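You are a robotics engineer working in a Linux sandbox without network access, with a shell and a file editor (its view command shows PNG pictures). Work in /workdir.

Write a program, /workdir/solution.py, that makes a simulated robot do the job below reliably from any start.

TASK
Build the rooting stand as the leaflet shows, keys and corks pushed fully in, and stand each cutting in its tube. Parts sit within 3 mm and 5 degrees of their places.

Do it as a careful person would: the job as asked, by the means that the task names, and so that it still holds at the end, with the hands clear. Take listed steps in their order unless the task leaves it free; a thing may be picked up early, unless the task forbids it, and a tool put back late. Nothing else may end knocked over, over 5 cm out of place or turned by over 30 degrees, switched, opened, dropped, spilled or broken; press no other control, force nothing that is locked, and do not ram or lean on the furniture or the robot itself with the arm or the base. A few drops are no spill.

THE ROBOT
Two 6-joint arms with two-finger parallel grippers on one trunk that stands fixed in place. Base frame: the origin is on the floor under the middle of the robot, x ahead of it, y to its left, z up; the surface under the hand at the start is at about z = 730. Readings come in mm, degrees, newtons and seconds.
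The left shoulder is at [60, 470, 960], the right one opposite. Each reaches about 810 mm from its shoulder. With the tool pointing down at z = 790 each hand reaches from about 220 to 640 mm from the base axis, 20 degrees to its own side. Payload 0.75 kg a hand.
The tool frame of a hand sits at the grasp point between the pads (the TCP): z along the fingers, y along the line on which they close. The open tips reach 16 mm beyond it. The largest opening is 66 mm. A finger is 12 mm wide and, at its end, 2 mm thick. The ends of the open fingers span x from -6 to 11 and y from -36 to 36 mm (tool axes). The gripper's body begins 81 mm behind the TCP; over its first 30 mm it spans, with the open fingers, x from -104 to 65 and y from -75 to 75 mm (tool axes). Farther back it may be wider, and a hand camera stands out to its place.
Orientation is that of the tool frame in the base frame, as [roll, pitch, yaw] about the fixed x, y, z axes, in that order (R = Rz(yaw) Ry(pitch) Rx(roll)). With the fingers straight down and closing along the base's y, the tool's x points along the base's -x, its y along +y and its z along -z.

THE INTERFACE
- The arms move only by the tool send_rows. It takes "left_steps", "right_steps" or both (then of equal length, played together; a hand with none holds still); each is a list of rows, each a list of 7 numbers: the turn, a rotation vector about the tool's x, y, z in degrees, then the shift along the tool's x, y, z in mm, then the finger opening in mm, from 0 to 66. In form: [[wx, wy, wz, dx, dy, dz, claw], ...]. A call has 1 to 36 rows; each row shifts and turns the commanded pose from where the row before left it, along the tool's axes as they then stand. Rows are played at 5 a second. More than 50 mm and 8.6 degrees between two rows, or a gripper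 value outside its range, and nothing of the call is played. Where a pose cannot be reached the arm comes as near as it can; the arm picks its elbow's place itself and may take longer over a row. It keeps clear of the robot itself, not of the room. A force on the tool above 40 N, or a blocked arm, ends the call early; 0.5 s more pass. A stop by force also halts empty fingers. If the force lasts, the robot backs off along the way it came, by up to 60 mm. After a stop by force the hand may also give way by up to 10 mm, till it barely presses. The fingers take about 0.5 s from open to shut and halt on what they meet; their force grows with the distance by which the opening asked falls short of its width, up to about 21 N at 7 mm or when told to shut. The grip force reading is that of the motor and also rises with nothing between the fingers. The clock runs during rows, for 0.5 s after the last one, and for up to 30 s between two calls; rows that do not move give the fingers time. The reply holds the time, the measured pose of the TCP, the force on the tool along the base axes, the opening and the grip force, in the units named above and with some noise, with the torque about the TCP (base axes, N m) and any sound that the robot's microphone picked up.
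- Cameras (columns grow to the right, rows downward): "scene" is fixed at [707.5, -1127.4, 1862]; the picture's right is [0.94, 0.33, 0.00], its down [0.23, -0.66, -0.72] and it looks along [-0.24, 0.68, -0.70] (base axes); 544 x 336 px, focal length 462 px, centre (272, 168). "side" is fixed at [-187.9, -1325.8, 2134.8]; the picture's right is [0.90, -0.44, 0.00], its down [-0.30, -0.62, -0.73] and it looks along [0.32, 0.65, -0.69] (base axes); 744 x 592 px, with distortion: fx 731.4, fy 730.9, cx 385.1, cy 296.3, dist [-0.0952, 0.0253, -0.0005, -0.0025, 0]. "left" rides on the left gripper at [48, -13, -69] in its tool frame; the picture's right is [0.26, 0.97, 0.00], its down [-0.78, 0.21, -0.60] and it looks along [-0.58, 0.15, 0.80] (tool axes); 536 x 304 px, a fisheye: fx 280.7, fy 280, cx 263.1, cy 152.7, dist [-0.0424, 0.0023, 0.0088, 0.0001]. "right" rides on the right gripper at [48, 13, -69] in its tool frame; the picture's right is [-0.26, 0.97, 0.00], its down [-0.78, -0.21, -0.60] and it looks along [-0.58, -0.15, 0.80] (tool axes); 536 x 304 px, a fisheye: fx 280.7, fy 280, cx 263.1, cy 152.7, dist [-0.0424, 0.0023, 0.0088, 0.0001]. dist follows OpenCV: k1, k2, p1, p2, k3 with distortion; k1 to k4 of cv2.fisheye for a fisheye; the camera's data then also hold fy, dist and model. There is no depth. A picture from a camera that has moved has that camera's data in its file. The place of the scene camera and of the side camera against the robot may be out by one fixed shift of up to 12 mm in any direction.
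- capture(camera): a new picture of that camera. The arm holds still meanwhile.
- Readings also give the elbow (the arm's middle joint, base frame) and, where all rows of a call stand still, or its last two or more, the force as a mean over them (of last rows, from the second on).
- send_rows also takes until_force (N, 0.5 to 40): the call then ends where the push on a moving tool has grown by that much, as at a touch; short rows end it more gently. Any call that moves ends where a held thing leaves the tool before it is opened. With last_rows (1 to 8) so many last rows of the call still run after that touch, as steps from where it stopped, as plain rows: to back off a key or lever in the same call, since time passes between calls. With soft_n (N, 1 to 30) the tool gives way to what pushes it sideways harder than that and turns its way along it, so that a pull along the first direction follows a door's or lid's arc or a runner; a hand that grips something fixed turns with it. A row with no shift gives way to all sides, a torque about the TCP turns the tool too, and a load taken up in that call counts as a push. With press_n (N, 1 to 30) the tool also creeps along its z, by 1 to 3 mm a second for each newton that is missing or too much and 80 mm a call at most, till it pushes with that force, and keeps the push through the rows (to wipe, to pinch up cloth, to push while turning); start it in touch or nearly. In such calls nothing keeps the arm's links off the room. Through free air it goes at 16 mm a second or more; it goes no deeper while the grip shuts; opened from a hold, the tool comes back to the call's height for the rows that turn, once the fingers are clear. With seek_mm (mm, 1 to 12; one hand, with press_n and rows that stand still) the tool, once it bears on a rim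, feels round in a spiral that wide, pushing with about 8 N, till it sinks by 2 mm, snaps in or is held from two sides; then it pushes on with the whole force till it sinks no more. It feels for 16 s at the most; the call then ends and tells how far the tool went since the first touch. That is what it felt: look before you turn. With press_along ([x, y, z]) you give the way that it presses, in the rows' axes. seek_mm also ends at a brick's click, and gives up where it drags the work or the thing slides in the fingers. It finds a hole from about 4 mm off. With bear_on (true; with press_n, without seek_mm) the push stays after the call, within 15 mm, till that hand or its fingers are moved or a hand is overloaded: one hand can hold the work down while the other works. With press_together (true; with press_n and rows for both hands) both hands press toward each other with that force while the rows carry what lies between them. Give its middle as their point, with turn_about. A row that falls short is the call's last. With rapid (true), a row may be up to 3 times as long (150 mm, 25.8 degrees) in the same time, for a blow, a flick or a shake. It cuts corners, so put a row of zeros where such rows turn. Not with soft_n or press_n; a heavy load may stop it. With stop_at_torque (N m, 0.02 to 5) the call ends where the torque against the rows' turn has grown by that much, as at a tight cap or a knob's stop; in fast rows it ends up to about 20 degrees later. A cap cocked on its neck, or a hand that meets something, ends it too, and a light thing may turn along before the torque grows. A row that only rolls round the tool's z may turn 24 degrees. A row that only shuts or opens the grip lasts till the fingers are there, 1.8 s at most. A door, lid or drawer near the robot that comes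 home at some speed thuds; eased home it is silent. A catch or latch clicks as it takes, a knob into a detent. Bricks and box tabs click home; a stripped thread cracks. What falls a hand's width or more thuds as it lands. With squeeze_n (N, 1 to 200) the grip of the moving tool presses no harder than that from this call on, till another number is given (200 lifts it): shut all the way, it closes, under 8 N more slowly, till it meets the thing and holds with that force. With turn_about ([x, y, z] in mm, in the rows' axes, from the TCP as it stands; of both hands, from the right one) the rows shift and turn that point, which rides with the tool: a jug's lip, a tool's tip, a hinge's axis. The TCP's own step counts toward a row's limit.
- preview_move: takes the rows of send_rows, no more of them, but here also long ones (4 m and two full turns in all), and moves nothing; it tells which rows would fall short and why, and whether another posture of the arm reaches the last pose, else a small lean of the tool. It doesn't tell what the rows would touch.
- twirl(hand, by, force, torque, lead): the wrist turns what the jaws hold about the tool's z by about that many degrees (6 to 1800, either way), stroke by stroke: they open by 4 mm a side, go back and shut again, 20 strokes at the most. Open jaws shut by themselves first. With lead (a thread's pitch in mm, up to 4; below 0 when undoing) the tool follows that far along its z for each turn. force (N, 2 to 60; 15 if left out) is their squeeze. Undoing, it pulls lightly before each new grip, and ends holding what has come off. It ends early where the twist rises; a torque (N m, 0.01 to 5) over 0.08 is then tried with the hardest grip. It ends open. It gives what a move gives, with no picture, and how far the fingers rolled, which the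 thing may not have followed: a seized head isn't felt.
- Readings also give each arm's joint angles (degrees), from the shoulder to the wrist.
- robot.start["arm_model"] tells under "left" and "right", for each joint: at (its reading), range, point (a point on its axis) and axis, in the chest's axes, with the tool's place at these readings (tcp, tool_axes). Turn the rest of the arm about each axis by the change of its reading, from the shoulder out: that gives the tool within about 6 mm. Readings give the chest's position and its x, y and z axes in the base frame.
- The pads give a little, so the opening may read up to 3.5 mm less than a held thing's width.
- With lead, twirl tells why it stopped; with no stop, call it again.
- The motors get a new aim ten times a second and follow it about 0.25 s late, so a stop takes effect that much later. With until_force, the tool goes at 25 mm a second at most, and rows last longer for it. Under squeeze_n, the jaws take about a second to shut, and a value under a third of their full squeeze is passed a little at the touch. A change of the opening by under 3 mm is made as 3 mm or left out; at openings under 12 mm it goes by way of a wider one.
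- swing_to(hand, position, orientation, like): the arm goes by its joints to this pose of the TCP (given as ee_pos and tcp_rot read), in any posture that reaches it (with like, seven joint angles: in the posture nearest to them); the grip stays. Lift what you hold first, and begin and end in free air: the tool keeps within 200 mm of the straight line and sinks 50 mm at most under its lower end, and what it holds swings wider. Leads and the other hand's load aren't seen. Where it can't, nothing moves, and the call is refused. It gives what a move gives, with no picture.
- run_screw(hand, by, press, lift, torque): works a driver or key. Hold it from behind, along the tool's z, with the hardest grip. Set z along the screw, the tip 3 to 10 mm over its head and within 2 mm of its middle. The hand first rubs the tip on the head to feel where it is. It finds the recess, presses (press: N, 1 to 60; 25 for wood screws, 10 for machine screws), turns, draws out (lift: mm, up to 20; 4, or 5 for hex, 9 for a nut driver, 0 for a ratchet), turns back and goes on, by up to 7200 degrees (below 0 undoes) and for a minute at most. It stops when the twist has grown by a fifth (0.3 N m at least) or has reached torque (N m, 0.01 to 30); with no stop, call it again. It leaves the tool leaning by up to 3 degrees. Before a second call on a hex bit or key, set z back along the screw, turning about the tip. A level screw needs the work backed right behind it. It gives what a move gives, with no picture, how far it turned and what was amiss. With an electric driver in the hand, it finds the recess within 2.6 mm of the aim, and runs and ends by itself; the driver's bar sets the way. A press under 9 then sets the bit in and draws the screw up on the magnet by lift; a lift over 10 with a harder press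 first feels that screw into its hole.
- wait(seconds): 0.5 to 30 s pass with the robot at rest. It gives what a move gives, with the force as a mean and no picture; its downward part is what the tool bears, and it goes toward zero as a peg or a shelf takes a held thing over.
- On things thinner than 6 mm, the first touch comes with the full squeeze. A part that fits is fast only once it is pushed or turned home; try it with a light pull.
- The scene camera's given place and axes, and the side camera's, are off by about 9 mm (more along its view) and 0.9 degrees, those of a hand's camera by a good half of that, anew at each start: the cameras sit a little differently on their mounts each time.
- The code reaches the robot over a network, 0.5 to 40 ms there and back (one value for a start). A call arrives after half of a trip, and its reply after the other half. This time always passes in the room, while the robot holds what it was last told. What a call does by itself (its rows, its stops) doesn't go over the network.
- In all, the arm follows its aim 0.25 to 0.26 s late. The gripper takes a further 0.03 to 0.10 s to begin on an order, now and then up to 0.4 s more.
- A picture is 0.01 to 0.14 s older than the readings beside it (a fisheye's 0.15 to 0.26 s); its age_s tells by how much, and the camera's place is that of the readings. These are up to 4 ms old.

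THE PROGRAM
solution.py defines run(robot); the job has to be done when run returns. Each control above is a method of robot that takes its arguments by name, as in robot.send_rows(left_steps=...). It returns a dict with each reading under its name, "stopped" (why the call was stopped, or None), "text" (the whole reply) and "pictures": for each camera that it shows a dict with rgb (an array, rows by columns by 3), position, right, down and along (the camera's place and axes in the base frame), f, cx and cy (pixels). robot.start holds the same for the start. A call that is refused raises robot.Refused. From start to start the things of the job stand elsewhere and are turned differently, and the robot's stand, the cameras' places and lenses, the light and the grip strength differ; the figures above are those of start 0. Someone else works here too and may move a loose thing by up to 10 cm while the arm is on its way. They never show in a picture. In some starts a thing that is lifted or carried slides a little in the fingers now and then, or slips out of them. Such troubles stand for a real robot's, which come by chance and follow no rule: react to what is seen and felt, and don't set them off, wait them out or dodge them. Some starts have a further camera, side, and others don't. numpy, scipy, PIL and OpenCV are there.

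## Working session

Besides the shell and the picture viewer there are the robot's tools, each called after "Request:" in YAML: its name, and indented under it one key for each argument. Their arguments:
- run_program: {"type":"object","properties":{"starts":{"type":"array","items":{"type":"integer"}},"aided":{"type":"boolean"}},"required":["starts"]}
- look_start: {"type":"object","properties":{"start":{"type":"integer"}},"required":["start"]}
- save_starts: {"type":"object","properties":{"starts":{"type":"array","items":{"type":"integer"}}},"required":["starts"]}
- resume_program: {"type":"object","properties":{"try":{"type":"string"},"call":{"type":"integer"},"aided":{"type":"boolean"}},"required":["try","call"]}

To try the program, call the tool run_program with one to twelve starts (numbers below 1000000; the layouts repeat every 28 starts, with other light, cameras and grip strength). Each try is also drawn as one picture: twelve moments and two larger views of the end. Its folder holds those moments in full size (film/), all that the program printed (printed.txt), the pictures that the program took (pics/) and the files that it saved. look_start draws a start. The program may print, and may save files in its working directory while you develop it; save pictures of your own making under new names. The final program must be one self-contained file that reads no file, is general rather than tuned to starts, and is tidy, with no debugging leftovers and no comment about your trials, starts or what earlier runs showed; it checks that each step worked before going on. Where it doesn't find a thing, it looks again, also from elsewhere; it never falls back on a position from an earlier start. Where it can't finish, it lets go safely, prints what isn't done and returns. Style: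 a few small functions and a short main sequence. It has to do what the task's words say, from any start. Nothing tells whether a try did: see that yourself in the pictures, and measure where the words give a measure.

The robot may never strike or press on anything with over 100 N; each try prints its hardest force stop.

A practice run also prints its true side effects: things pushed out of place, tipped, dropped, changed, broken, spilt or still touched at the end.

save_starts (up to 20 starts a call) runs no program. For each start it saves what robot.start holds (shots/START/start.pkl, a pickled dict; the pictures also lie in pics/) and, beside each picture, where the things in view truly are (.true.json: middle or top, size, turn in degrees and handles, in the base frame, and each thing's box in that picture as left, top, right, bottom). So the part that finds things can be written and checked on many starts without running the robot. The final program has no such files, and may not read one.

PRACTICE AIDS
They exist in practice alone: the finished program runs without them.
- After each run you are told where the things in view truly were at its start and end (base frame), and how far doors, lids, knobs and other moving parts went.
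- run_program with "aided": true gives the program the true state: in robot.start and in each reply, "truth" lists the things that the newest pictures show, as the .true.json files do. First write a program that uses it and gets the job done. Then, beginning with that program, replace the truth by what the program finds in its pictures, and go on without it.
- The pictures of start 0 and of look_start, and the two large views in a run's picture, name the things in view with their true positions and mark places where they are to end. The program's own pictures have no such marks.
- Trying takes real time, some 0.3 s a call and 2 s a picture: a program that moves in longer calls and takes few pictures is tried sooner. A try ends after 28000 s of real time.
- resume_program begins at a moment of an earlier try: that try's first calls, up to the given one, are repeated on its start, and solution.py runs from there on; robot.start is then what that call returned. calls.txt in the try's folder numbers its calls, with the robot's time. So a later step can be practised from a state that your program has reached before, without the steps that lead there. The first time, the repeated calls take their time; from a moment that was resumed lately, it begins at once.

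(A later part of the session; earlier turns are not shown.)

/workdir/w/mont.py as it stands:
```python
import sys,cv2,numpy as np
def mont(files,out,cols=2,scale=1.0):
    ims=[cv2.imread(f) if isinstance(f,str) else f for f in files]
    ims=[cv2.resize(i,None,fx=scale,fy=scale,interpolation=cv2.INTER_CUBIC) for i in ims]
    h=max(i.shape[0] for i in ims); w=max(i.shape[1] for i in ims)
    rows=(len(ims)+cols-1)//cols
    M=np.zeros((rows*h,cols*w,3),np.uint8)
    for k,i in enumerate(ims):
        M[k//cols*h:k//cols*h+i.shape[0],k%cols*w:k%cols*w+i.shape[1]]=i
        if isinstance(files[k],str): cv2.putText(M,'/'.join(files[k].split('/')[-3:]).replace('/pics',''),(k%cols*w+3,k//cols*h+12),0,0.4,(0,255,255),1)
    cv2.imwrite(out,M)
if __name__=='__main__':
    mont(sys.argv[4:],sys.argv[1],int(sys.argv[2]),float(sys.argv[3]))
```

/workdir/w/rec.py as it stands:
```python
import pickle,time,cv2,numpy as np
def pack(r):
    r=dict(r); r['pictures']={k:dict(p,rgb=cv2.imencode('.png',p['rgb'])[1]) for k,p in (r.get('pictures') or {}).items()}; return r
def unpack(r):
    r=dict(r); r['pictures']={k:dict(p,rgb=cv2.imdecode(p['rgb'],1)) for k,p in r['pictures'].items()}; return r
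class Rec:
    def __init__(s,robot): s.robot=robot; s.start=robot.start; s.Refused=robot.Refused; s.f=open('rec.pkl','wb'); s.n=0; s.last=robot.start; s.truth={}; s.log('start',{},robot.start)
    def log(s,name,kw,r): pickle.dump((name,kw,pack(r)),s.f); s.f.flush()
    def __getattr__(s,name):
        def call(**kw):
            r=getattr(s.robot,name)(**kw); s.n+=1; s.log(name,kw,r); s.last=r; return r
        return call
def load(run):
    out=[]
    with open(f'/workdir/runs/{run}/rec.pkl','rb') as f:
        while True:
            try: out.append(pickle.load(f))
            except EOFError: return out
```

```bash
cd /workdir; sed -n 290,312p src/g_job.py; cat src/b_parts.py
```

```text
            while left() > until + .5 and stalls < 2 + sideways:
                before, urge = left(), 2.5 * stalls * sideways
                goal = max(before - (4 if before > entry - 12 else 6), until - 1.5)
                arm.line(tool(goal - urge), touching=True)
                self.feel_hold()
                if before - left() < .3 * (before - goal):
                    if left() < until + 2:
                        break
                    wiggle(left() - 2 - urge)
                    stalls = stalls + 1 if before - left() < 2 else 0

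        self.go(arm, tool(depth + 12, 7 * sideways * UP))
        self.sight(part, anchor, 2)
        if anchor is self.base and anchor.match < .45:
            raise Failed("the base has been moved")
        ahead = step.stages
        for attempt in range(4 + 2 * len(step.stages)):
            entry, past = ahead[0]
            if (past or astray()) and left() < entry + 5:
                back_off(entry + 5)
            elif left() > depth + 6:
                arm.line(tool(left() + 3, 6 * sideways * UP))
                arm.line(tool(depth + 5, 3 * sideways * UP))


# ---------------------------------------------------------------- parts

SOCKETS = (-52, 0, 52)
MORTISES = (-95, 95)
FINGER = [np.r_[box(-.5, 9.6, -.6, .2, 13, 13), box(-16, 18, 3.4, 20.5, -31.4, -31.4)],
          np.r_[box(-16, 18, 3.4, 20.5, -31.4, -31.4), box(-27, 29, 3.4, 27, -61, -51)]]


def finger_pieces(opening):
    """Corners of both fingertips, then of both fingers' roots, in the tool's frame."""
    return [(piece + [0, opening / 2, 0]) * [1, side, 1] for piece in FINGER for side in (1, -1)]


def plate(width, height, slot, depth):
    sockets = [turned((max(height - 12, 0), 13.4), (height, 13.4)) + [x, 0, 0] for x in SOCKETS]
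    slots = [box(x - 6.45, x + 6.45, -slot / 2, slot / 2, height - depth, height) for x in MORTISES]
    return Solid([box(-115, 115, -width / 2, width / 2, 0, height)], sockets + slots)


class Kind:
    """What like parts share. A part's origin is the middle of its foot, as it stands when fitted."""

    def __init__(self, name, colour, solid, symmetry=1, lies=(), falls=(), bulk=None, hull=None, mark=None, fixture=False):
        self.name, self.colour, self.solid, self.bulk = name, colour, solid, bulk or solid
        self.glass, self.symmetries = colour == "glass", circle(symmetry)
        corners = solid.corners if mark is None else mark
        self.middle, self.extent = (corners.min(0) + corners.max(0)) / 2, np.ptp(corners, axis=0)
        self.size = norm(self.extent)
        self.hull = hull or Solid([corners], step=self.size / 30)
        self.all_rests = np.array([turn(*np.radians(r)) for r in ((0, 0, 0), *lies, *falls)])
        self.rests = self.all_rests[:1 + len(lies)]
        self.headings = spin(2, np.array([-.2, 0, .2])) if fixture else circle(24)
        self.perch = (0, 0) if fixture else (12, 12) if bulk else (0, 14)

    def allow_falls(self):
        """From now on, such parts are also looked for as they may lie after a fall; a rail may hang high on the uprights."""
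        self.rests, self.perch = self.all_rests, (0, 110 if self in RAILS else 14)

    def tilts(self, poses):
        """About which axes such a part may be turned: what stands on its foot stands level."""
        free = (poses[..., 2, 2] < .999) | (self is KEY)
        return np.stack([free, free, free | True], -1)


BASE = Kind("base", "wood", plate(76, 20, 26.7, 15), 2)
ASKEW = [(roll, pitch, 0) for roll in (3, 14, 24, 32) for pitch in (-7, 0, 7)]
WIDE_RAIL = Kind("wide rail", "wood", plate(54, 10, 38.7, 10), 2, falls=ASKEW)
NARROW_RAIL = Kind("narrow rail", "dark wood", plate(44, 10, 26.7, 10), 2, falls=ASKEW)
RAILS = (WIDE_RAIL, NARROW_RAIL)
UPRIGHT = Kind("upright", "wood", Solid(
    [squared((0, 4.5, 11.5), (2, 6, 13), (98.8, 6, 13), (100.8, 4.4, 11.4)), box(-6, 6, -26, 26, 14.4, 36.4),
     box(-6, 6, -19, 19, 30, 69)], [box(-6, 6, -5.55, 5.55, 80, 91.1)]), 2, falls=[(0, 90, 0)])
KEY = Kind("key", "brown", Solid(
    [box(-22.3, -5.8, -6.8, 6.8, 0, 21.8), np.r_[box(-7, 20.8, -5, 5, 0, 9.9), box(22.3, 22.3, -3.5, 3.5, 1.3, 8.5)]]),
    1, [(90, 0, 0), (-90, 0, 0)], [(0, -90, 0), (180, -15, 0)])
TUBE = Kind("tube", "glass", Solid([turned((0, 9), (5, 12.8), (100, 12.8))], [turned((-2000, 9), (100, 11.3))]),
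            24, [(0, 55, 0), (0, 89, 0)])
END_FOR_END = shift(z=100) @ turn(x=np.pi)
CORK = Kind("cork", "wood", Solid(
    [turned((0, 8.9), (10.6, 10.8)), turned((10.3, 14.4), (21, 14.4))], [turned((18.6, 4), (21, 6.3))]),
    24, [(0, 62, 0)], [(180, 0, 0)])
STEM = turned((0, 2.8), (142, 2.8))
LEAVES = squared((126, 4, 1), (142, 24, 2), (172, 4, 2))
CROWN = squared((127, 4, 3), (140, 25, 5), (158, 27, 5), (175, 10, 4))
CUTTINGS = [Kind(f"{c} cutting", c, Solid([STEM]), 2, (), [(90, 0, 0)], Solid([STEM, CROWN]), Solid([STEM, LEAVES]), LEAVES)
            for c in ("green", "purple", "red")]
BARE_STEM = Solid([turned((112, 2.8), (136, 2.8))], step=1.5)
MAT = box(-164, 164, -106, 106, 0, 8)
LEFT_MAT = Kind("mat with the holder", "mat", Solid(
    [box(-164, 164, -107.5, 107.5, 0, 8), box(6, 138, -95, -63, 7, 13)]
    + [box(x - 19.5, x + 19.5, -91.7, -66.3, 12, 27) for x in (28, 116)]), mark=MAT, fixture=True)
RIGHT_MAT = Kind("mat with the racks", "mat", Solid(
    [box(-164.5, 164.5, -104.5, 104.5, 0, 8), box(-119.4, 80.6, 47.4, 91.4, 7, 34), box(-139, 139, -84.5, -48.3, 7, 44.5)],
    [turned((12, 13.4), (34, 13.4)) + [x - 19.4, 69.4, 0] for x in (-68, 0, 68)]), mark=MAT, fixture=True)
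TRAY = Kind("tray", "brown", Solid([box(-150, 150, -110, 110, 0, 38)]), fixture=True)
SHEET = pose((0, 30 * DEG, 0), (0, 0, 2))
LEAFLET = Kind("leaflet", "brown", Solid([np.r_[apply(SHEET, box(0, 1, -210, 210, 0, 297)), box(0, 150, -210, 210, 0, 0)]]),
               mark=apply(SHEET, box(0, 1, -190, -11, 17, 77)), fixture=True)
GAP = Kind("gap before the table", "", Solid([box(-140, 0, y, y + 100, -2, -1) for y in range(-500, 600, 100)], step=10))
CLUTTER = Kind("other things", "", Solid([box(x, x + 110, 140, 300, 0, 60) for x in range(-190, 250, 110)], step=10))

# Where a part may be pinched: the point, the degrees from its y at which the fingers close, and the width there.
PINCHES = {
    BASE: [((x, 25.7, 17), 0, 24.6) for x in SOCKETS] + [((26, 0, 17), 90, 25.2)],
    UPRIGHT: [((0, 0, 58), 0, 38), ((0, 0, 58), 90, 12)],
    WIDE_RAIL: [((0, 0, 7), 0, 54)],
    NARROW_RAIL: [((0, 0, 7), 0, 44)],
    KEY: [((-14, 0, 14), 0, 13.6), ((-14, 0, 19), 90, 16.5)],
    TUBE: [((0, 0, z), 0, 25.6) for z in (89, 55, 10)],
    CORK: [((0, 0, 16.5), 0, 28.6)],
    **{kind: [((0, y, 104), angle, 5.6) for y, angle in ((0, 90), (2.5, 90), (-2.5, 90), (0, 70), (0, 110), (0, 50), (0, 130))]
       for kind in CUTTINGS}}

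# How a part may be put down on the way: its turns about x and y on the table, and holes in the racks.
SET_DOWN = {KEY: [(0, 0), (25, 0), (-25, 0), (90, 0), (-90, 0)], TUBE: [(0, 90), (0, 72)],
            CORK: [(0, 0), (0, 62)]}
RACK_HOLES = {TUBE: [(x - 19.4, 69.4, 12) for x in (-68, 0, 68)],
              **{kind: [(x, -66.4, 12) for x in (-98, 0, 98)] for kind in CUTTINGS}}


class Part:
    """A thing that lies loose, or that is carried by an arm or by another part."""

    def __init__(self, kind, M, holder=None):
        self.kind, self.match, self.likeness, self.score = kind, 0, 0, 0
        self.give, self.origin, self.misses, self.right_way = 0, None, [], 0
        self.put(M, holder)

    def put(self, M, holder=None, mm=(4, 4, 2), degrees=(1, 1, 4), pivot=None):
        """Sets the pose, and how far it may be out along and about the pivot's axes."""
        pivot = shift(*apply(M, self.kind.middle)) if pivot is None else pivot
        self.holder, self.slack = holder, Slack(mm, degrees)
        self.links = [inv(holder.pose) @ pivot if holder else pivot, self.slack, inv(pivot) @ M]

    def chain_in(self, view):
        if self.holder is view.arm:
            return view.hand_chain + self.links
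        return self.chain

    def pose_in(self, view):
        return follow(self.chain_in(view))[0]

    @property
    def chain(self):
        return (self.holder.chain if self.holder else []) + self.links

    @property
    def pose(self):
        return follow(self.chain)[0]

    @property
    def middle(self):
        return apply(self.pose, self.kind.middle)

    @property
    def seen(self):
        """Whether the pictures of the last fit bear this pose out."""
        return self.score > (.6 if self.kind in CUTTINGS else .8 if self.kind is CORK else .74) and self.likeness > .12

    def nearest(self, M):
        """Of the poses that look like this one, the one that the part has to turn least for."""
        return min(M @ self.kind.symmetries, key=lambda like: norm(rotvec(inv(self.pose) @ like)))

    def covers(self, point):
        return self.kind.hull.distance(apply(inv(self.pose), point)) < 6
```

```bash
cd /workdir; cat src/f_plan.py
```

```text
# ---------------------------------------------------------------- planning

UP = np.array([0, 0, 1.])
PAD = shift(4.5, 0, 8)
BODY = ([(0, y, -97, 18) for y in (-62, -31, 0, 31, 62)] + [(48, y, -85, 21) for y in (-12, 12)]
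        + [(-40, 0, -110, 28), (-70, 0, -112, 28), (-94, 0, -118, 28), (0, 0, -128, 26), (0, 0, -165, 35), (0, 0, -200, 33)])
DETOURS = np.radians([(0, -back, bend, 0, 0, 0) for back, bend in ((0, 0), (5, 0), (10, 0), (18, 0), (30, 0), (20, 25), (40, 40))])
MOUNTS = [piece + [60, y, 0] for piece in (box(-112, 112, -93, 93, 0, 158), turned((0, 78), (250, 78))[::4]) for y in (-470, 470)]
PLATFORM = Part(Kind("robot", "", Solid([box(-100, 182, -600, 600, -50, 114), *MOUNTS], step=50)), shift(z=TABLE))

Grasp = namedtuple("Grasp", "tool width opening rank")
Move = namedtuple("Move", "comfort arm grasp width opening start end")


def finger_spheres():
    """Rows of (x, y, z, radius) that fill one shut finger."""
    rows = []
    for z in (12, 8, 3, -3, -10, -19, -30, -44, -60, -76):
        x0, x1, y0, y1 = (np.interp(z, (-56, -31, 13), v) for v in ((-27, -16, -.5), (29, 18, 9.6), (3.4, 3.4, -.6), (27, 20.5, .2)))
        r = (y1 - y0) / 2
        rows += [(x, y0 + r, z, r) for x in np.linspace(x0 + r, x1 - r, 3)]
    return np.array(rows)


HAND = np.r_[finger_spheres(), finger_spheres() * [1, -1, 1, 1], BODY]
HAND_OPENS = np.outer(np.sign(HAND[:, 1]) * (HAND[:, 2] > -80), [0, .5, 0])


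def clearance(centres, radii, obstacles):
    """How far each set of spheres keeps from the table and the obstacles, up to 30 mm. What gives may be brushed."""
    radii = np.broadcast_to(radii, centres.shape[:-1]).ravel()
    points = centres.reshape(-1, 3).T.copy()
    gaps = np.minimum(points[2] - TABLE, 30 + radii)
    low, high = (points - gaps).min(1, initial=np.inf), (points + gaps).max(1, initial=-np.inf)
    for part in obstacles:
        bulk, M = part.kind.bulk, part.pose
        corners = apply(M, bulk.corners)
        if (corners.max(0) > low).all() and (corners.min(0) < high).all():
            local = M[:3, :3].T @ (points - M[:3, 3:])
            near = np.flatnonzero(np.maximum(bulk.low[:, None] - local, local - bulk.high[:, None]).max(0) < gaps)
            for some in np.split(near, range(1000, len(near), 1000)):
                gap = bulk.distance(local[:, some].T, True) - radii[some]
                if part.give:
                    gap = np.maximum(gap, (gap + np.interp(local[2, some], (60, 130), (0, part.give))) / 4)
                gaps[some] = np.minimum(gaps[some], gap + radii[some])
    return (gaps - radii).reshape(centres.shape[:-1])


def hand_room(side, poses, openings, obstacles):
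    """The clearance of the hand and the forearm in each pose; the thin fingertips may come closer than the rest."""
    hand = apply(poses, HAND[:, :3] + np.multiply.outer(openings, HAND_OPENS))
    forearm = apply(tool_pose(side, joints_for(side, poses), 3), np.outer(np.arange(60, 300, 40), UP))
    gaps = clearance(np.concatenate([hand, forearm], 1), np.r_[HAND[:, 3], [34] * 6], obstacles)
    leeway = np.r_[np.interp(HAND[:, 2], (-80, -20, 12), (-6, 0, 4)), [-6] * 6]
    return np.maximum(gaps + leeway, np.minimum(gaps, gaps / 4)).min(-1)


def part_room(kind, poses, obstacles):
    points = np.concatenate(kind.bulk.frames)
    return clearance(apply(poses, points[::1 + len(points) // 60]), 0, obstacles).min(-1)


def joint_room(side, poses):
    """How many degrees the joints keep from their limits."""
    joints = joints_for(side, poses)
    return np.minimum(joints - JOINT_LOW, JOINT_HIGH - joints).min(-1) / DEG


def retreats(poses):
    """Two ways to draw the open fingers off what they pinch: straight back, or as steeply up as they allow."""
    steep = poses.copy()
    steep[..., :3, 3] += 35 * unit(UP - poses[..., :3, 1] * poses[..., 2:3, 1])
    return np.array([poses @ shift(z=-35), steep])


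def comfort(side, poses, openings, ways, obstacles, pinched=()):
    """How well the hand can work at each pose, also when shifted by each way and when drawn back (0 if it can't)."""
    def room_at(stations, wanted):
        room = 30. * (wanted > 0)
        for among, leniency in ((pinched, 1.4), (obstacles, 1)):
            fit = np.flatnonzero(room > 0)
            for some in np.split(fit, range(400, len(fit), 400)):
                room[some] = np.minimum(room[some], leniency * hand_room(side, stations[some], openings[some], among))
        return room

    stations = np.array([poses, poses @ shift(z=-35), *(shift(*way) @ poses for way in ways)])
    joints = joints_for(side, stations)
    ease = joint_room(side, stations).min(0) * (np.ptp(joints, axis=0).max(-1) < 60 * DEG) * (poses[:, 2, 2] < .1)
    room = room_at(poses, ease)
    back, steep = retreats(poses)
    behind = room_at(back, room)
    room = np.minimum(room, np.maximum(behind, room_at(steep, room * (behind < 4))))
    lean, camera_up = np.arccos(np.clip(-poses[:, 2, 2], -1, 1)), poses[:, 2, 0]
    steadiness = np.interp(joints[0, :, 2] / DEG, (20, 65), (.5, 1))
    return (np.clip(ease / 10, 0, 1) ** .5 * np.clip(room / 10, 0, 1) * np.exp(-lean ** 2 / 2) * steadiness
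            * np.interp(camera_up, (-1, -.2), (.3, 1)))


def grasps(kind):
    """Rows of: the tool's pose in a part's frame, the part's width there, the opening before, and a rank."""
    leans = (spin(1, np.arange(36) * 10 * DEG)[:, None] @ circle(2)).reshape(-1, 4, 4) @ inv(PAD)
    leans = leans @ shift(z=-2.5 * (kind is KEY))
    return [Grasp(shift(*point) @ turn(z=angle * DEG) @ lean, width, min(width + gap, 66), .8 if i else 1)
            for i, (point, angle, width) in enumerate(PINCHES[kind]) for gap in (10, 20) for lean in leans]


def reachings(arms, part, obstacles, ways=(45 * UP,), choice=None):
    """For each arm, each grasp's comfort at the best of the part's like turns, and the part's pose so turned.

    Grasps like those that have missed the part count for less.
    """
    tools, _, openings, ranks = map(np.array, zip(*choice or grasps(part.kind)))
    places, found = part.pose @ part.kind.symmetries, {}
    poses = (places[:, None] @ tools).reshape(-1, 4, 4)
    novelty = np.prod([np.clip(4 * (2 - abs(poses[:, :3, 1] @ M[:3, 1]) - poses[:, :3, 2] @ M[:3, 2]), .1, 1) for M in part.misses], 0)
    for arm in arms:
        values = comfort(arm.side, poses, np.tile(openings, len(places)), ways, obstacles, [Part(part.kind, part.pose)])
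        values = (values * novelty).reshape(len(places), -1)
        found[arm] = values.max(0) * ranks, places[values.argmax(0)]
    return found


def odd_grasps(arms, part, obstacles):
    """The best of many grasps that lie at random between the usual ones, for a round part in a tight place."""
    heights, width, rated = [point[2] for point, _, _ in PINCHES[part.kind]], PINCHES[part.kind][0][2], []
    for _ in range(8):
        choice = [Grasp(shift(z=z) @ turn(z=a) @ turn(y=b) @ inv(PAD), width, width + 10, 1)
                  for z, a, b in RANDOM.uniform((min(heights), 0, 0), (max(heights), 7, 7), (800, 3))]
        found = reachings(arms, part, obstacles, choice=choice)
        rated += zip(np.max([values for values, _ in found.values()], 0), choice)
    return [grasp for _, grasp in sorted(rated, key=lambda r: -r[0])[:40]]


def usable(choice, found):
    """Leaves out the grasps that no arm can use, but for the first."""
    keep = np.r_[0, np.flatnonzero(sum(values for values, _ in found.values()))]
    return [choice[i] for i in keep], {arm: [column[keep] for column in found[arm]] for arm in found}


def best_move(choice, taking, putting):
    """The arm and the grasp that are most comfortable both for taking a part and for putting it down."""
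    moves = []
    for arm in taking:
        (first, starts), (second, ends) = taking[arm], putting[arm]
        i = (first * second).argmax()
        moves.append(Move(first[i] * second[i], arm, *choice[i][:3], starts[i], ends[i]))
    return max(moves, key=lambda move: move.comfort)


def free_spots(kind, parts, edge):
    """Poses in which such a part could be let go on the table, on a mat or in a rack, each with how it then rests."""
    def level_at(points):
        return abs(clearance(points + 12 * UP, 0, parts) - 12).max(-1) < 1.5

    grid = np.array(list(itertools.product(np.arange(edge + 45, 600, 15), np.arange(-300, 400, 15), (TABLE, TABLE + 8))))
    grid = grid[level_at(grid[:, None] + turned((0, 0), (0, 30))[::2])]
    roominess = np.minimum(clearance(grid[:, None] + turned((30, 25), (60, 45))[::4], 0, parts).mean(1), 29)
    places, spots = [], []
    for *focus, leeway in ((430, 20, 30), (350, 250, 30), (350, -200, 30), (400, 150, 30), (400, -100, 8), (330, -60, 8),
                           (450, -60, 8), (470, 100, 15)):
        merit = roominess - norm(grid[:, :2] - focus, axis=1) / leeway - 100 * sum(norm(grid - p, axis=1) < 55 for p in places)
        places += list(grid[np.argsort(-merit)[:1]])
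    for place, tilt in itertools.product(places, SET_DOWN.get(kind, [])):
        M = turn(*np.radians(tilt))
        for heading in turn(z=RANDOM.uniform(0, 1)) @ circle(12 if kind is TUBE else 8):
            turns = heading @ M, heading @ min(kind.rests, key=lambda rest: norm(rest - M))
            spot = [shift(*place - [*apply(T, kind.middle)[:2], apply(T, kind.solid.corners)[:, 2].min()]) @ T for T in turns]
            outline = (apply(spot[1], kind.solid.corners) - place) * [1, 1, 0]
            if level_at(place + outline + 6 * unit(outline)):
                spots.append(spot)
    for mat, hole in itertools.product([p for p in parts if p.kind is RIGHT_MAT], RACK_HOLES.get(kind, [])):
        if part_room(kind, mat.pose[None] @ shift(*hole) @ shift(z=38), parts) > 2:
            spots += [(M, M) for M in mat.pose @ shift(*hole) @ circle(12)[:1 if kind is TUBE else 6]]
    return spots


def stopover(arms, part, putting, spots, obstacles):
    """The best move to one of these spots, counting in how well the part can go on from there, or be turned there."""
    kind, best = part.kind, Move(0, *[None] * 6)
    choice = grasps(kind) + (odd_grasps(arms, part, obstacles) if kind in (TUBE, CORK) else [])
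    first, taking = usable(choice, reachings(arms, part, obstacles, choice=choice))
    second, putting = usable(grasps(kind), putting)
    for spot, settled in spots:
        move = best_move(first, taking, reachings(arms, Part(kind, spot), obstacles, choice=first))
        if move.comfort > best.comfort:
            onward = best_move(second, reachings(arms, Part(kind, settled), obstacles, choice=second), putting)
            elbow = max(joints_for(arm.side, shift(*apply(settled, kind.middle)) @ turn(x=np.pi))[2] for arm in arms)
            prospect = onward.comfort + np.interp(elbow / DEG, (20, 70), (.002, .03))
            merit = move.comfort * prospect * (1 if norm(rotvec(inv(spot) @ settled)) < 10 * DEG else .5)
            best = max(best, move._replace(comfort=merit), key=lambda m: m.comfort)
    return best


def drag(arms, stations, obstacles):
    """The arm and the grasp that are most comfortable for drawing the base through these poses."""
    choice = [grasp._replace(tool=end @ grasp.tool) for end in BASE.symmetries for grasp in grasps(BASE)]
    tools, _, openings, ranks = map(np.array, zip(*choice))
    moves = []
    for arm in arms:
        values = np.min([comfort(arm.side, M @ tools, openings, [], obstacles, [Part(BASE, M)]) for M in stations], 0)
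        values *= ranks * (abs(np.diff(joints_for(arm.side, stations[:, None] @ tools), axis=0)).max((0, 2)) < 60 * DEG)
        moves.append(Move(values.max(), arm, *choice[values.argmax()][:3], stations[0], stations[-1]))
    return max(moves, key=lambda move: move.comfort)


def room_with_load(arm, joints, parts):
    """The clearance of the arm and of what it holds, in each of these postures."""
    poses, obstacles = tool_pose(arm.side, joints), [p for p in parts if p.holder is not arm] + arm.partner.body
    rooms = [part_room(p.kind, poses @ inv(arm.pose) @ p.pose, obstacles) for p in parts if p.holder is arm]
    return np.min([hand_room(arm.side, poses, np.full(len(poses), arm.width), obstacles), *rooms], 0)


def route(arm, joints, parts):
    """Joint angles that lead to the given ones, by such detours as are needed to keep clear, or None."""
    ends, best = np.array([arm.joints, joints]), (-np.inf,)
    usual = sorted(np.array(list(itertools.product(DETOURS, repeat=2))), key=lambda pair: abs(pair).sum())
    for i in range(len(usual) + 150):
        detours = usual[i] if i < len(usual) else best[1] + RANDOM.normal(size=(2, 6)) * np.eye(2)[i % 2, :, None] * 7 * DEG
        vias = np.clip(ends + detours, np.minimum(ends, JOINT_LOW), np.maximum(ends, JOINT_HIGH))
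        corners = [ends[0], *vias[np.any(detours, axis=1)], ends[1]]
        path = np.r_[ends[:1], sweep(arm.side, corners, 12)]
        room, places = room_with_load(arm, path, parts), tool_pose(arm.side, path)[:, :3, 3]
        slopes = [room[k] + .2 * norm(places - places[k], axis=1) - 2 for k in (0, -1)]
        spare, floor = (room - np.minimum(np.minimum(*slopes), 18)).min(), min(room[0], 2) - 3
        best = max(best, (spare + 3 * min(room.min() - floor, 0), detours, corners, room.min() > floor), key=lambda b: b[0])
        if best[0] > -3 * (i >= len(usual)) or room[-1] < floor:
            break
    return sweep(arm.side, best[2]) if best[3] else None


def sightline(place, eyes, blockers):
    """How clear the line from each eye to the place is (0 to 1)."""
    lines = place + (eyes - place)[:, None] * np.linspace(.15, .85, 13)[:, None]
    return np.clip(clearance(lines, 0, blockers).min(1), 0, 8) / 8


def viewpoints(arm, place, beside, distance, count, parts, steep=.85):
    """Joint angles from which the arm's camera sees the place and a point beside it from well apart."""
    leans = spin(1, np.radians([180, 165, 150, 135, 120, 105]))
    turns = shift(*place) @ (circle(16)[:, None, None] @ leans[:, None] @ circle(12)).reshape(-1, 4, 4)
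    joints = np.zeros((0, 6))
    for farther in (1, 1.25, 1.5, 1.8):
        if len(joints) < 25:
            poses = turns @ shift(*-apply(arm.mount[0], farther * distance * unit(np.array([0, -.3, 1]))))
            more = joints_for(arm.side, poses[joint_room(arm.side, poses) > 4])
            joints = np.r_[joints, more[room_with_load(arm, more, parts) > 18]]
    cameras = tool_pose(arm.side, joints) @ arm.mount[0]
    eyes, (_, down, ahead) = cameras[:, :3, 3], apply(inv(cameras), [beside])[:, 0].T
    merit = (sightline(place, eyes, [p for p in parts if not p.covers(place)] + arm.partner.body)
             + .7 * sightline(beside, eyes, arm.partner.body) * (abs(down) < .45 * ahead) + RANDOM.uniform(0, .15, len(eyes)))
    chosen, directions = [arm.joints], unit(eyes - place)
    apart = 1 - 2 * abs(directions[:, 2] - steep)
    for _ in range(min(count, len(joints))):
        i = (merit + apart - .12 * norm(joints - chosen[-1], axis=1)).argmax()
        apart = np.minimum(apart, 1.3 * norm(np.cross(directions, directions[i]), axis=1))
        chosen.append(joints[i])
    return chosen[1:]
```

```bash
cd /workdir; cat w/x_dev.py; cat w/off.py; cat w/sub.py
```

```text
import sys,pickle,time,os,io,json,traceback; sys.path.insert(0,'/workdir/w'); import rec
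np.set_printoptions(precision=1,suppress=True,linewidth=200)
CFG=json.load(open('/workdir/w/cfg.json'))
KINDS={k.name:k for k in(BASE,WIDE_RAIL,NARROW_RAIL,UPRIGHT,KEY,TUBE,CORK,*CUTTINGS,LEFT_MAT,RIGHT_MAT,TRAY,LEAFLET,GAP,CLUTTER,PLATFORM.kind,HAND_BULK,FOREARM)}
CLASSES={c.__name__:c for c in(Job,Arm,Part,Slack,Step,Move,View)}
LOG=None; T0=time.process_time()
def log(*a):
    if LOG: print(f'[{ROBOT.n}]',*a,file=LOG,flush=True)
class Saver(pickle.Pickler):
    def persistent_id(s,o):
        if isinstance(o,Kind): return 'k'+o.name
        if isinstance(o,rec.Rec): return 'robot'
        if isinstance(o,type) and o.__name__ in CLASSES: return 'c'+o.__name__
    def reducer_override(s,o):
        if type(o) in(Job,Arm,Part,Slack): return object.__new__,(type(o),),o.__dict__
        if type(o) is View: return object.__new__,(View,),dict(o.__dict__,shades={},rgb=o.rgb.astype(np.float16))
        return NotImplemented
def restore(path,robot):
    class L(pickle.Unpickler):
        def persistent_load(s,i): return robot if i=='robot' else KINDS[i[1:]] if i[0]=='k' else CLASSES[i[1:]]
    return L(open(path,'rb')).load()
def dpose(A,B): D=inv(B)@A; return np.r_[A[:3,3]-B[:3,3],B[:3,:3]@rotvec(D)/DEG]
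def brief(M): return f"({M[0,3]:.0f},{M[1,3]:.0f},{M[2,3]-TABLE:.0f})t{np.arccos(np.clip(M[2,2],-1,1))/DEG:.0f}h{np.arctan2(M[1,0],M[0,0])/DEG:.0f}"
def wrap(owner,name,after):
    f=getattr(owner,name) if not isinstance(owner,dict) else owner[name]
    def g(*a,**k):
        r=f(*a,**k); after(r,*a,**k); return r
    owner.__setitem__(name,g) if isinstance(owner,dict) else setattr(owner,name,g)
def said():
    t=ROBOT.last['text']; return ' '.join(l[:160] for l in t.split('\n') if any(w in l.lower() for w in('heard','stopped','reach','click','felt','seek','press')))
def rel(job,p):
    M=inv(job.base.pose)@p.pose; return f"{M[:3,3]} z{M[:2,2]/DEG} h{np.arctan2(M[1,0],M[0,0])/DEG:.1f}"
def true_rel(p=None):
    T=ROBOT.last.get('truth') or []; b=[t for t in T if t['name']=='stand base']
    if not b: return ''
    B=shift(*b[0]['centre'])@turn(z=b[0]['yaw']*DEG)@shift(z=-10); out='TRUE '
    for t in T:
        c=apply(inv(B),t['centre'])
        if t is not b[0] and (p is None or t['name'].split()[-1] in(p.kind.name.split()[-1],'collar'*(p.kind is CORK)) and norm(np.array(t['centre'])-p.middle)<30+60*(p.kind in CUTTINGS)) and abs(c[0])<150 and abs(c[1])<30: out+=f"{t['name'][-4:]}{c.round()}t{t['tilt']} "
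    return out
def true_abs(p):
    T=[t for t in ROBOT.last.get('truth') or [] if t['name'].split()[-1] in(p.kind.name.split()[-1],'collar'*(p.kind is CORK))]
    if not T: return ''
    t=min(T,key=lambda t:norm(t['centre']-p.middle)); return f"TRUE d{(p.middle-t['centre']).round()}t{t.get('tilt')}"
def dump(name,job,views):
    for i,v in enumerate(views):
        im=cv2.resize((255*(np.clip(v.rgb[...,::-1],0,255)/255)**.7).astype(np.uint8),None,fx=2,fy=2,interpolation=cv2.INTER_CUBIC)
        for p in job.parts:
            if p.kind in PINCHES and norm(p.middle-v.eye)<330:
                for u in (v.project(apply(p.pose_in(v),seen_edges(v,p,job.parts)[0]))+.5)*2-.5: cv2.circle(im,(int(round(u[0])),int(round(u[1]))),1,(255,255,0) if not isinstance(p.holder,Arm) else(0,0,255),-1)
        cv2.imwrite(f'd{ROBOT.n:04d}_{name}{i}.jpg',im)
wrap(Arm,'line',lambda r,a,t,*x,**k: log('  line',dpose(a.pose,t),'F',a.force,'' if r else 'STOP',said()))
wrap(Arm,'grip',lambda r,a,o,*f: log('  grip',o,a.width,said()))
wrap(Job,'travel',lambda r,j,a,q: log('  go' if r else 'NOWAY',a.side,(q/DEG).round(),'err',dpose(a.pose,tool_pose(a.side,q))[:3],said()))
wrap(globals(),'search',lambda r,k,*a,**kw: log('search',k.name,[f'{brief(p.pose)} {p.score:.2f}/{p.likeness:.2f}' for p in r]))
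wrap(Job,'locate',lambda r,j,p: (log('located',p.kind.name,brief(p.pose),true_abs(p)),CFG.get('dump') and dump('loc',j,r)))
wrap(Job,'set_aside',lambda r,j,p,*a: log('aside',p.kind.name,brief(p.pose),true_abs(p)))
wrap(Job,'aside',lambda m,j,p,*a: log('plan',f'{m.comfort:.4f}',m.comfort and (m.arm.side,brief(m.end))))
wrap(Job,'take',lambda r,j,p,m,*a: log('took',p.kind.name,f'm{p.match:.2f} comfort {m.comfort:.2f} w{m.width} lean {np.arccos(-m.arm.pose[2,2])/DEG:.0f} {m.arm.side}',brief(p.pose)))
def _sight(vs,j,p,an,n):
    log('sight',rel(j,p),f'm{p.match:.2f} hand',(inv(p.holder.pose)@p.pose)[:3,3],'base',brief(an.pose),f'{an.match:.2f}',true_rel(p))
    if CFG.get('dump'): dump('sight',j,vs)
wrap(Job,'sight',_sight)
def _check(r,j,p,*a):
    log('checked',f'{r:.1f}',rel(j,p),f'm{p.match:.2f} base {j.base.match:.2f}',true_rel(p))
    if CFG.get('dump'): dump('check',j,LAST[-2:])
import collections; LAST=[]; wrap(Arm,'look',lambda r,a: (LAST.append(r),LAST.__delitem__(slice(0,-4)))); wrap(Job,'check',_check)
wrap(Arm,'send',lambda r,a,aims,**k: ('press_n' in k or k.get('squeeze_n',200)<200 or 'heard' in ROBOT.last) and log('  pushed' if k else '  heard',brief(a.pose),a.force,a.width,said()))
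_ren=Arm.renew_aim
def renew(a):
    if not a.aim_known: M=a.pose; _ren(a); log('  renew',a.aim_known,dpose(a.pose,M),said())
Arm.renew_aim=renew
wrap(Job,'look_all_over',lambda r,j,k: log('allover',k.name,[brief(p.pose) for p in r]))
wrap(Job,'track_anchor',lambda r,j,an,v: an.match<.64 and log('  weak anchor',f'{an.match:.2f}',brief(an.pose)))
wrap(globals(),'shows',lambda r,p,*a: r or log('  notshown',p.kind.name,f'{p.match:.2f}',true_rel(p)))
OVER=[]; ME=os.getcwd().split('start')[-1]; _cl=closed_look; BLIND=[]
def closed_look(e,v): return 0 if BLIND==[1] else _cl(e,v)
def _mouth(r,j,t,v):
    if ME in CFG.get('flip',[]) and not BLIND and abs(t.pose[2,2])<.15: BLIND.append(1); t.put(t.pose@END_FOR_END); t.right_way=.35; log('FLIPPED')
    log('mouth',f'{t.right_way:.2f}',brief(t.pose))
wrap(Job,'find_mouth',_mouth)
wrap(Job,'work_over',lambda r,j,s,h,o: (log('over',s.kind.name,true_rel()[-200:]*(s.kind is TUBE)),s.kind is TUBE and BLIND and BLIND.append(1)))
wrap(Job,'squeeze_key',lambda r,j,s,o: log('squeezed',r.side,(inv(j.base.pose)@r.pose)[:3,2],true_rel()[:0]))
SIGHTS=collections.Counter(); DONE=set()
def _skew(vs,j,p,an,n):
    if an is j.base and p.kind in RAILS:
        SIGHTS[STAGE[0]]+=1; E=apply(inv(an.pose)@p.pose,[[95,0,0],[-95,0,0]])-[[95,0,0],[-95,0,0]]-[0,0,(42.8,75.8)[p.kind is NARROW_RAIL]]; log('ends',*E)
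        for st,k,x,y,a in CFG.get('skew',{}).get(ME,[]):
            if (st,k)==(STAGE[0],SIGHTS[st]): an.put(an.pose@shift(x,y)@turn(z=a*DEG)); log('SKEW',x,y,a)
wrap(Job,'sight',_skew)
_insert=Job.insert
def insert(j,p,an,s):
    if an is j.base and STAGE[0] not in DONE:
        DONE.add(STAGE[0])
        if STAGE[0] in CFG.get('hook',{}).get(ME,[]): s=s._replace(stages=[(28.1,22.5)],loose=23); log('HOOK')
        if STAGE[0] in CFG.get('refuse',{}).get(ME,[]): raise Failed('injected')
    falls=CFG.get('fall',{}).get(ME,{}).get(str(STAGE[0]),[])
    if an is j.base and falls and p.kind is STAGE_KIND[STAGE[0]]:
        x,y,z,roll,yaw=falls.pop(0); a=p.holder
        j.go(a,an.pose@shift(x,y,z)@shift(*s.way*(s.stages[0][0]+12))@s.place@turn(z=yaw*DEG)@turn(x=roll*DEG)@inv(p.pose)@a.pose)
        log('DROP',p.kind.name,brief(p.pose),rel(j,p)); a.grip(min(p.width+14,66)); a.send([a.aim]*3); p.width=2*a.width+1; j.feel_hold()
    return _insert(j,p,an,s)
STAGE_KIND=[None,None]+[s.kind for s in FRAME_STEPS+KEY_STEPS]+[None]+[s.kind for s in TUBE_STEPS+CORK_STEPS]+[None]+[s.kind for s in CUTTING_STEPS]+[None]
wrap(Job,'lift',lambda r,j,p: log('lifted',rel(j,p),true_rel()*(p.kind in RAILS)))
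wrap(Job,'look_for',lambda r,j,p: log('lookedfor',p.kind.name,p in j.parts and rel(j,p),f'{p.score:.2f}',true_rel()))
_move=Job.move_base; SHOVE=CFG.get('shove',{}).get(ME)
def move_base(j):
    global SHOVE
    _move(j)
    if SHOVE:
        (x,y,a),SHOVE,M=SHOVE,None,j.base.pose; b=j.base; way=np.r_[[M],glide(M,shift(x,y)@M@turn(z=a*DEG),30)]
        m=drag(j.arms,way[::6],j.others(b)); j.take(b,m,j.locate(b)); m.arm.follow(joints_for(m.arm.side,shift(z=2)@way[1:]@m.grasp)); m.arm.line(way[-1]@m.grasp); j.release(b,m.opening)
        b.put(M); b.match=.7; log('SHOVED')
Job.move_base=move_base
Job.insert=insert
_feel=Job.feel_hold; STAGE=[0,0]
def feel(j):
    if ROBOT.n>CFG.get('cap',1500) and not OVER: OVER.append(1); raise RuntimeError('too many calls')
    if j.held():
        STAGE[1]+=1
        if STAGE in CFG.get('drop',{}).get(os.getcwd().split('start')[-1],[]):
            p=j.held()[0]; log('DROP',p.kind.name,brief(p.pose),rel(j,p)); a=p.holder; a.grip(min(p.width+14,66)); a.send([a.aim]*3); p.width=2*a.width+1
    _feel(j)
Job.feel_hold=feel
_init=Failed.__init__
Failed.__init__=lambda s,m: (_init(s,m),log('FAIL',m))[0]
def run(robot):
    global LOG,ROBOT
    ROBOT=robot=rec.Rec(robot); LOG=open('log.txt','w')
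    if CFG.get('resume'):
        robot.n,first,job=restore('/workdir/runs/'+CFG['resume'],robot)
    else: first,job=0,Job(robot)
    for a in job.arms: a.aim_known=not CFG.get('renew')
    fits=lambda steps:[lambda s=s: job.attempt(job.fit,s) for s in steps]+[job.go_over_keys]
    stages=[lambda:job.attempt(job.survey),lambda:job.attempt(job.move_base)]+fits(FRAME_STEPS+KEY_STEPS)+fits(TUBE_STEPS+CORK_STEPS)+fits(CUTTING_STEPS)
    try:
        for i in range(first,min(CFG.get('stop',99),len(stages))):
            pickle.dump([(p.kind.name,p.pose) for p in job.parts],open(f'parts{i}.pkl','wb')); log('==== stage',i,f'cpu {time.process_time()-T0:.0f}'); STAGE[:]=i,0; stages[i]()
            Saver(open(f'ck{i+1}.pkl','wb')).dump((robot.n,i+1,job)); log('ck',i+1)
    except BaseException: log(traceback.format_exc()); print(traceback.format_exc()[-100:])
    for a in job.arms:
        with suppress(Failed): job.park(a)
    log('end',true_rel())
# offline helpers
import sys,pickle,time,types,os,glob; sys.path.insert(0,'/workdir/w')
import rec,build
from mont import mont
exec(compile(build.source(),'solution_src','exec'))
np.set_printoptions(precision=2,suppress=True,linewidth=170)
class Stub:
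    def __init__(s,start): s.start=start
    def capture(s,camera): return s.next
KN={'stand base':BASE,'wide rail':WIDE_RAIL,'narrow rail':NARROW_RAIL,'stand upright':UPRIGHT,'tenon key':KEY,'rooting tube':TUBE,'cork collar':CORK,**{k.name:k for k in CUTTINGS}}
def survey_run(s): return sorted(glob.glob(f'/workdir/runs/00[789]_start{s}'))[-1].split('/')[-1]
def load_views(run,n=None):
    L=rec.load(run); robot=Stub(rec.unpack(L[0][2])); arms={s:Arm(robot,s,[]) for s in SHOULDERS}; views=[]; truth={}; arms['left'].partner,arms['right'].partner=arms['right'],arms['left']
    for name,kw,r in L[1:]:
        if name=='capture':
            robot.next=rec.unpack(r); views.append(arms[kw['camera']].look()); views[-1].truth=r.get('truth')
            for t in r.get('truth') or []: truth[(t['name'],tuple(t['centre']))]=t
            if len(views)==n: break
        elif 'left_ee_pos' in r:
            for a in arms.values(): a.take(r)
    return arms,views,list(truth.values())
def truth_part(t):
    k=KN[t['name']]; c=k.middle if k not in CUTTINGS else (k.bulk.low+k.bulk.high)/2
    return Part(k,shift(*t['centre'])@turn(z=t['yaw']*DEG)@shift(*-c))
def draw(v,parts,scale=2,gamma=.7):
    im=cv2.resize((255*(np.clip(v.rgb[...,::-1],0,255)/255)**gamma).astype(np.uint8),None,fx=scale,fy=scale,interpolation=cv2.INTER_CUBIC)
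    for p in parts:
        P,_=seen_edges(v,p,parts)
        for u in (v.project(apply(p.pose_in(v),P))+.5)*scale-.5: cv2.circle(im,(int(round(u[0])),int(round(u[1]))),1 if scale>2 else 0,(255,255,0),-1)
    return im
def crop(v,parts,c,r=45,scale=4):
    im=draw(v,parts,scale); u=(v.project(np.array(c,float))*scale).astype(int); im=cv2.copyMakeBorder(im,*[r*scale]*4,0)
    return im[max(u[1],0):max(u[1],0)+2*r*scale,max(u[0],0):max(u[0],0)+2*r*scale]
def ortho(v,M,xr,yr,ppm=5,gamma=.7,tick=10):
    x,y=np.meshgrid(np.arange(*xr,1/ppm),np.arange(yr[1],yr[0],-1/ppm)); uv=v.project(apply(M,np.stack([x,y,0*x],-1).reshape(-1,3))).reshape(*x.shape,2).astype(np.float32)
    im=cv2.remap((255*(v.rgb[...,::-1]/255)**gamma).astype(np.uint8),uv[...,0],uv[...,1],cv2.INTER_CUBIC)
    for t in range(int(np.ceil(xr[0]/tick))*tick,int(xr[1]),tick):
        X=int((t-xr[0])*ppm); cv2.line(im,(X,0),(X,8),(255,255,0)); cv2.putText(im,str(t),(X-8,18),0,.3,(255,255,0))
    for t in range(int(np.ceil(yr[0]/tick))*tick,int(yr[1]),tick):
        Y=int((yr[1]-t)*ppm); cv2.line(im,(0,Y),(8,Y),(255,255,0)); cv2.putText(im,str(t),(10,Y+3),0,.3,(255,255,0))
    return im
def calvec(a): return np.r_[[s.x.sum()/DEG for s in a.offsets],a.mount[1].x[:3],a.mount[1].x[3:]/DEG]
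def calibrated(s):
    arms,views,truth=load_views(survey_run(s)); c=pickle.load(open(f'/workdir/w/cal_{s}.pkl','rb'))
    for h,a in arms.items():
        for x,y in zip((*a.offsets,a.mount[1]),c['cal'][h]): x.x=y
        learn_colours(a,[v for v in views if v.arm is a])
    for v,x in zip(views,c['hs']): v.hand_slack.x=x; v.update(); v.mask_fingers()
    K={k.name:k for k in(*KN.values(),LEFT_MAT,RIGHT_MAT,LEAFLET,TRAY)}; parts=[Part(K[n],M) for n,M in c['parts']]
    b=[p for p in parts if p.kind is BASE][0]; d=b.middle-[t for t in truth if t['name']=='stand base'][0]['centre']
    for t in truth: t['centre']=list(t['centre']+d)
    return arms,views,truth,parts
def sub(f,a,b,n=1):
    p=f if '/' in f else f'/workdir/src/{f}'; s=open(p).read(); assert s.count(a)>=1,(f,a); open(p,'w').write(s.replace(a,b) if n==0 else s.replace(a,b,n))
def between(f,a,b,new):
    p=f if '/' in f else f'/workdir/src/{f}'; s=open(p).read(); i=s.index(a); j=s.index(b,i) if b else len(s); open(p,'w').write(s[:i]+new+s[j:])
```

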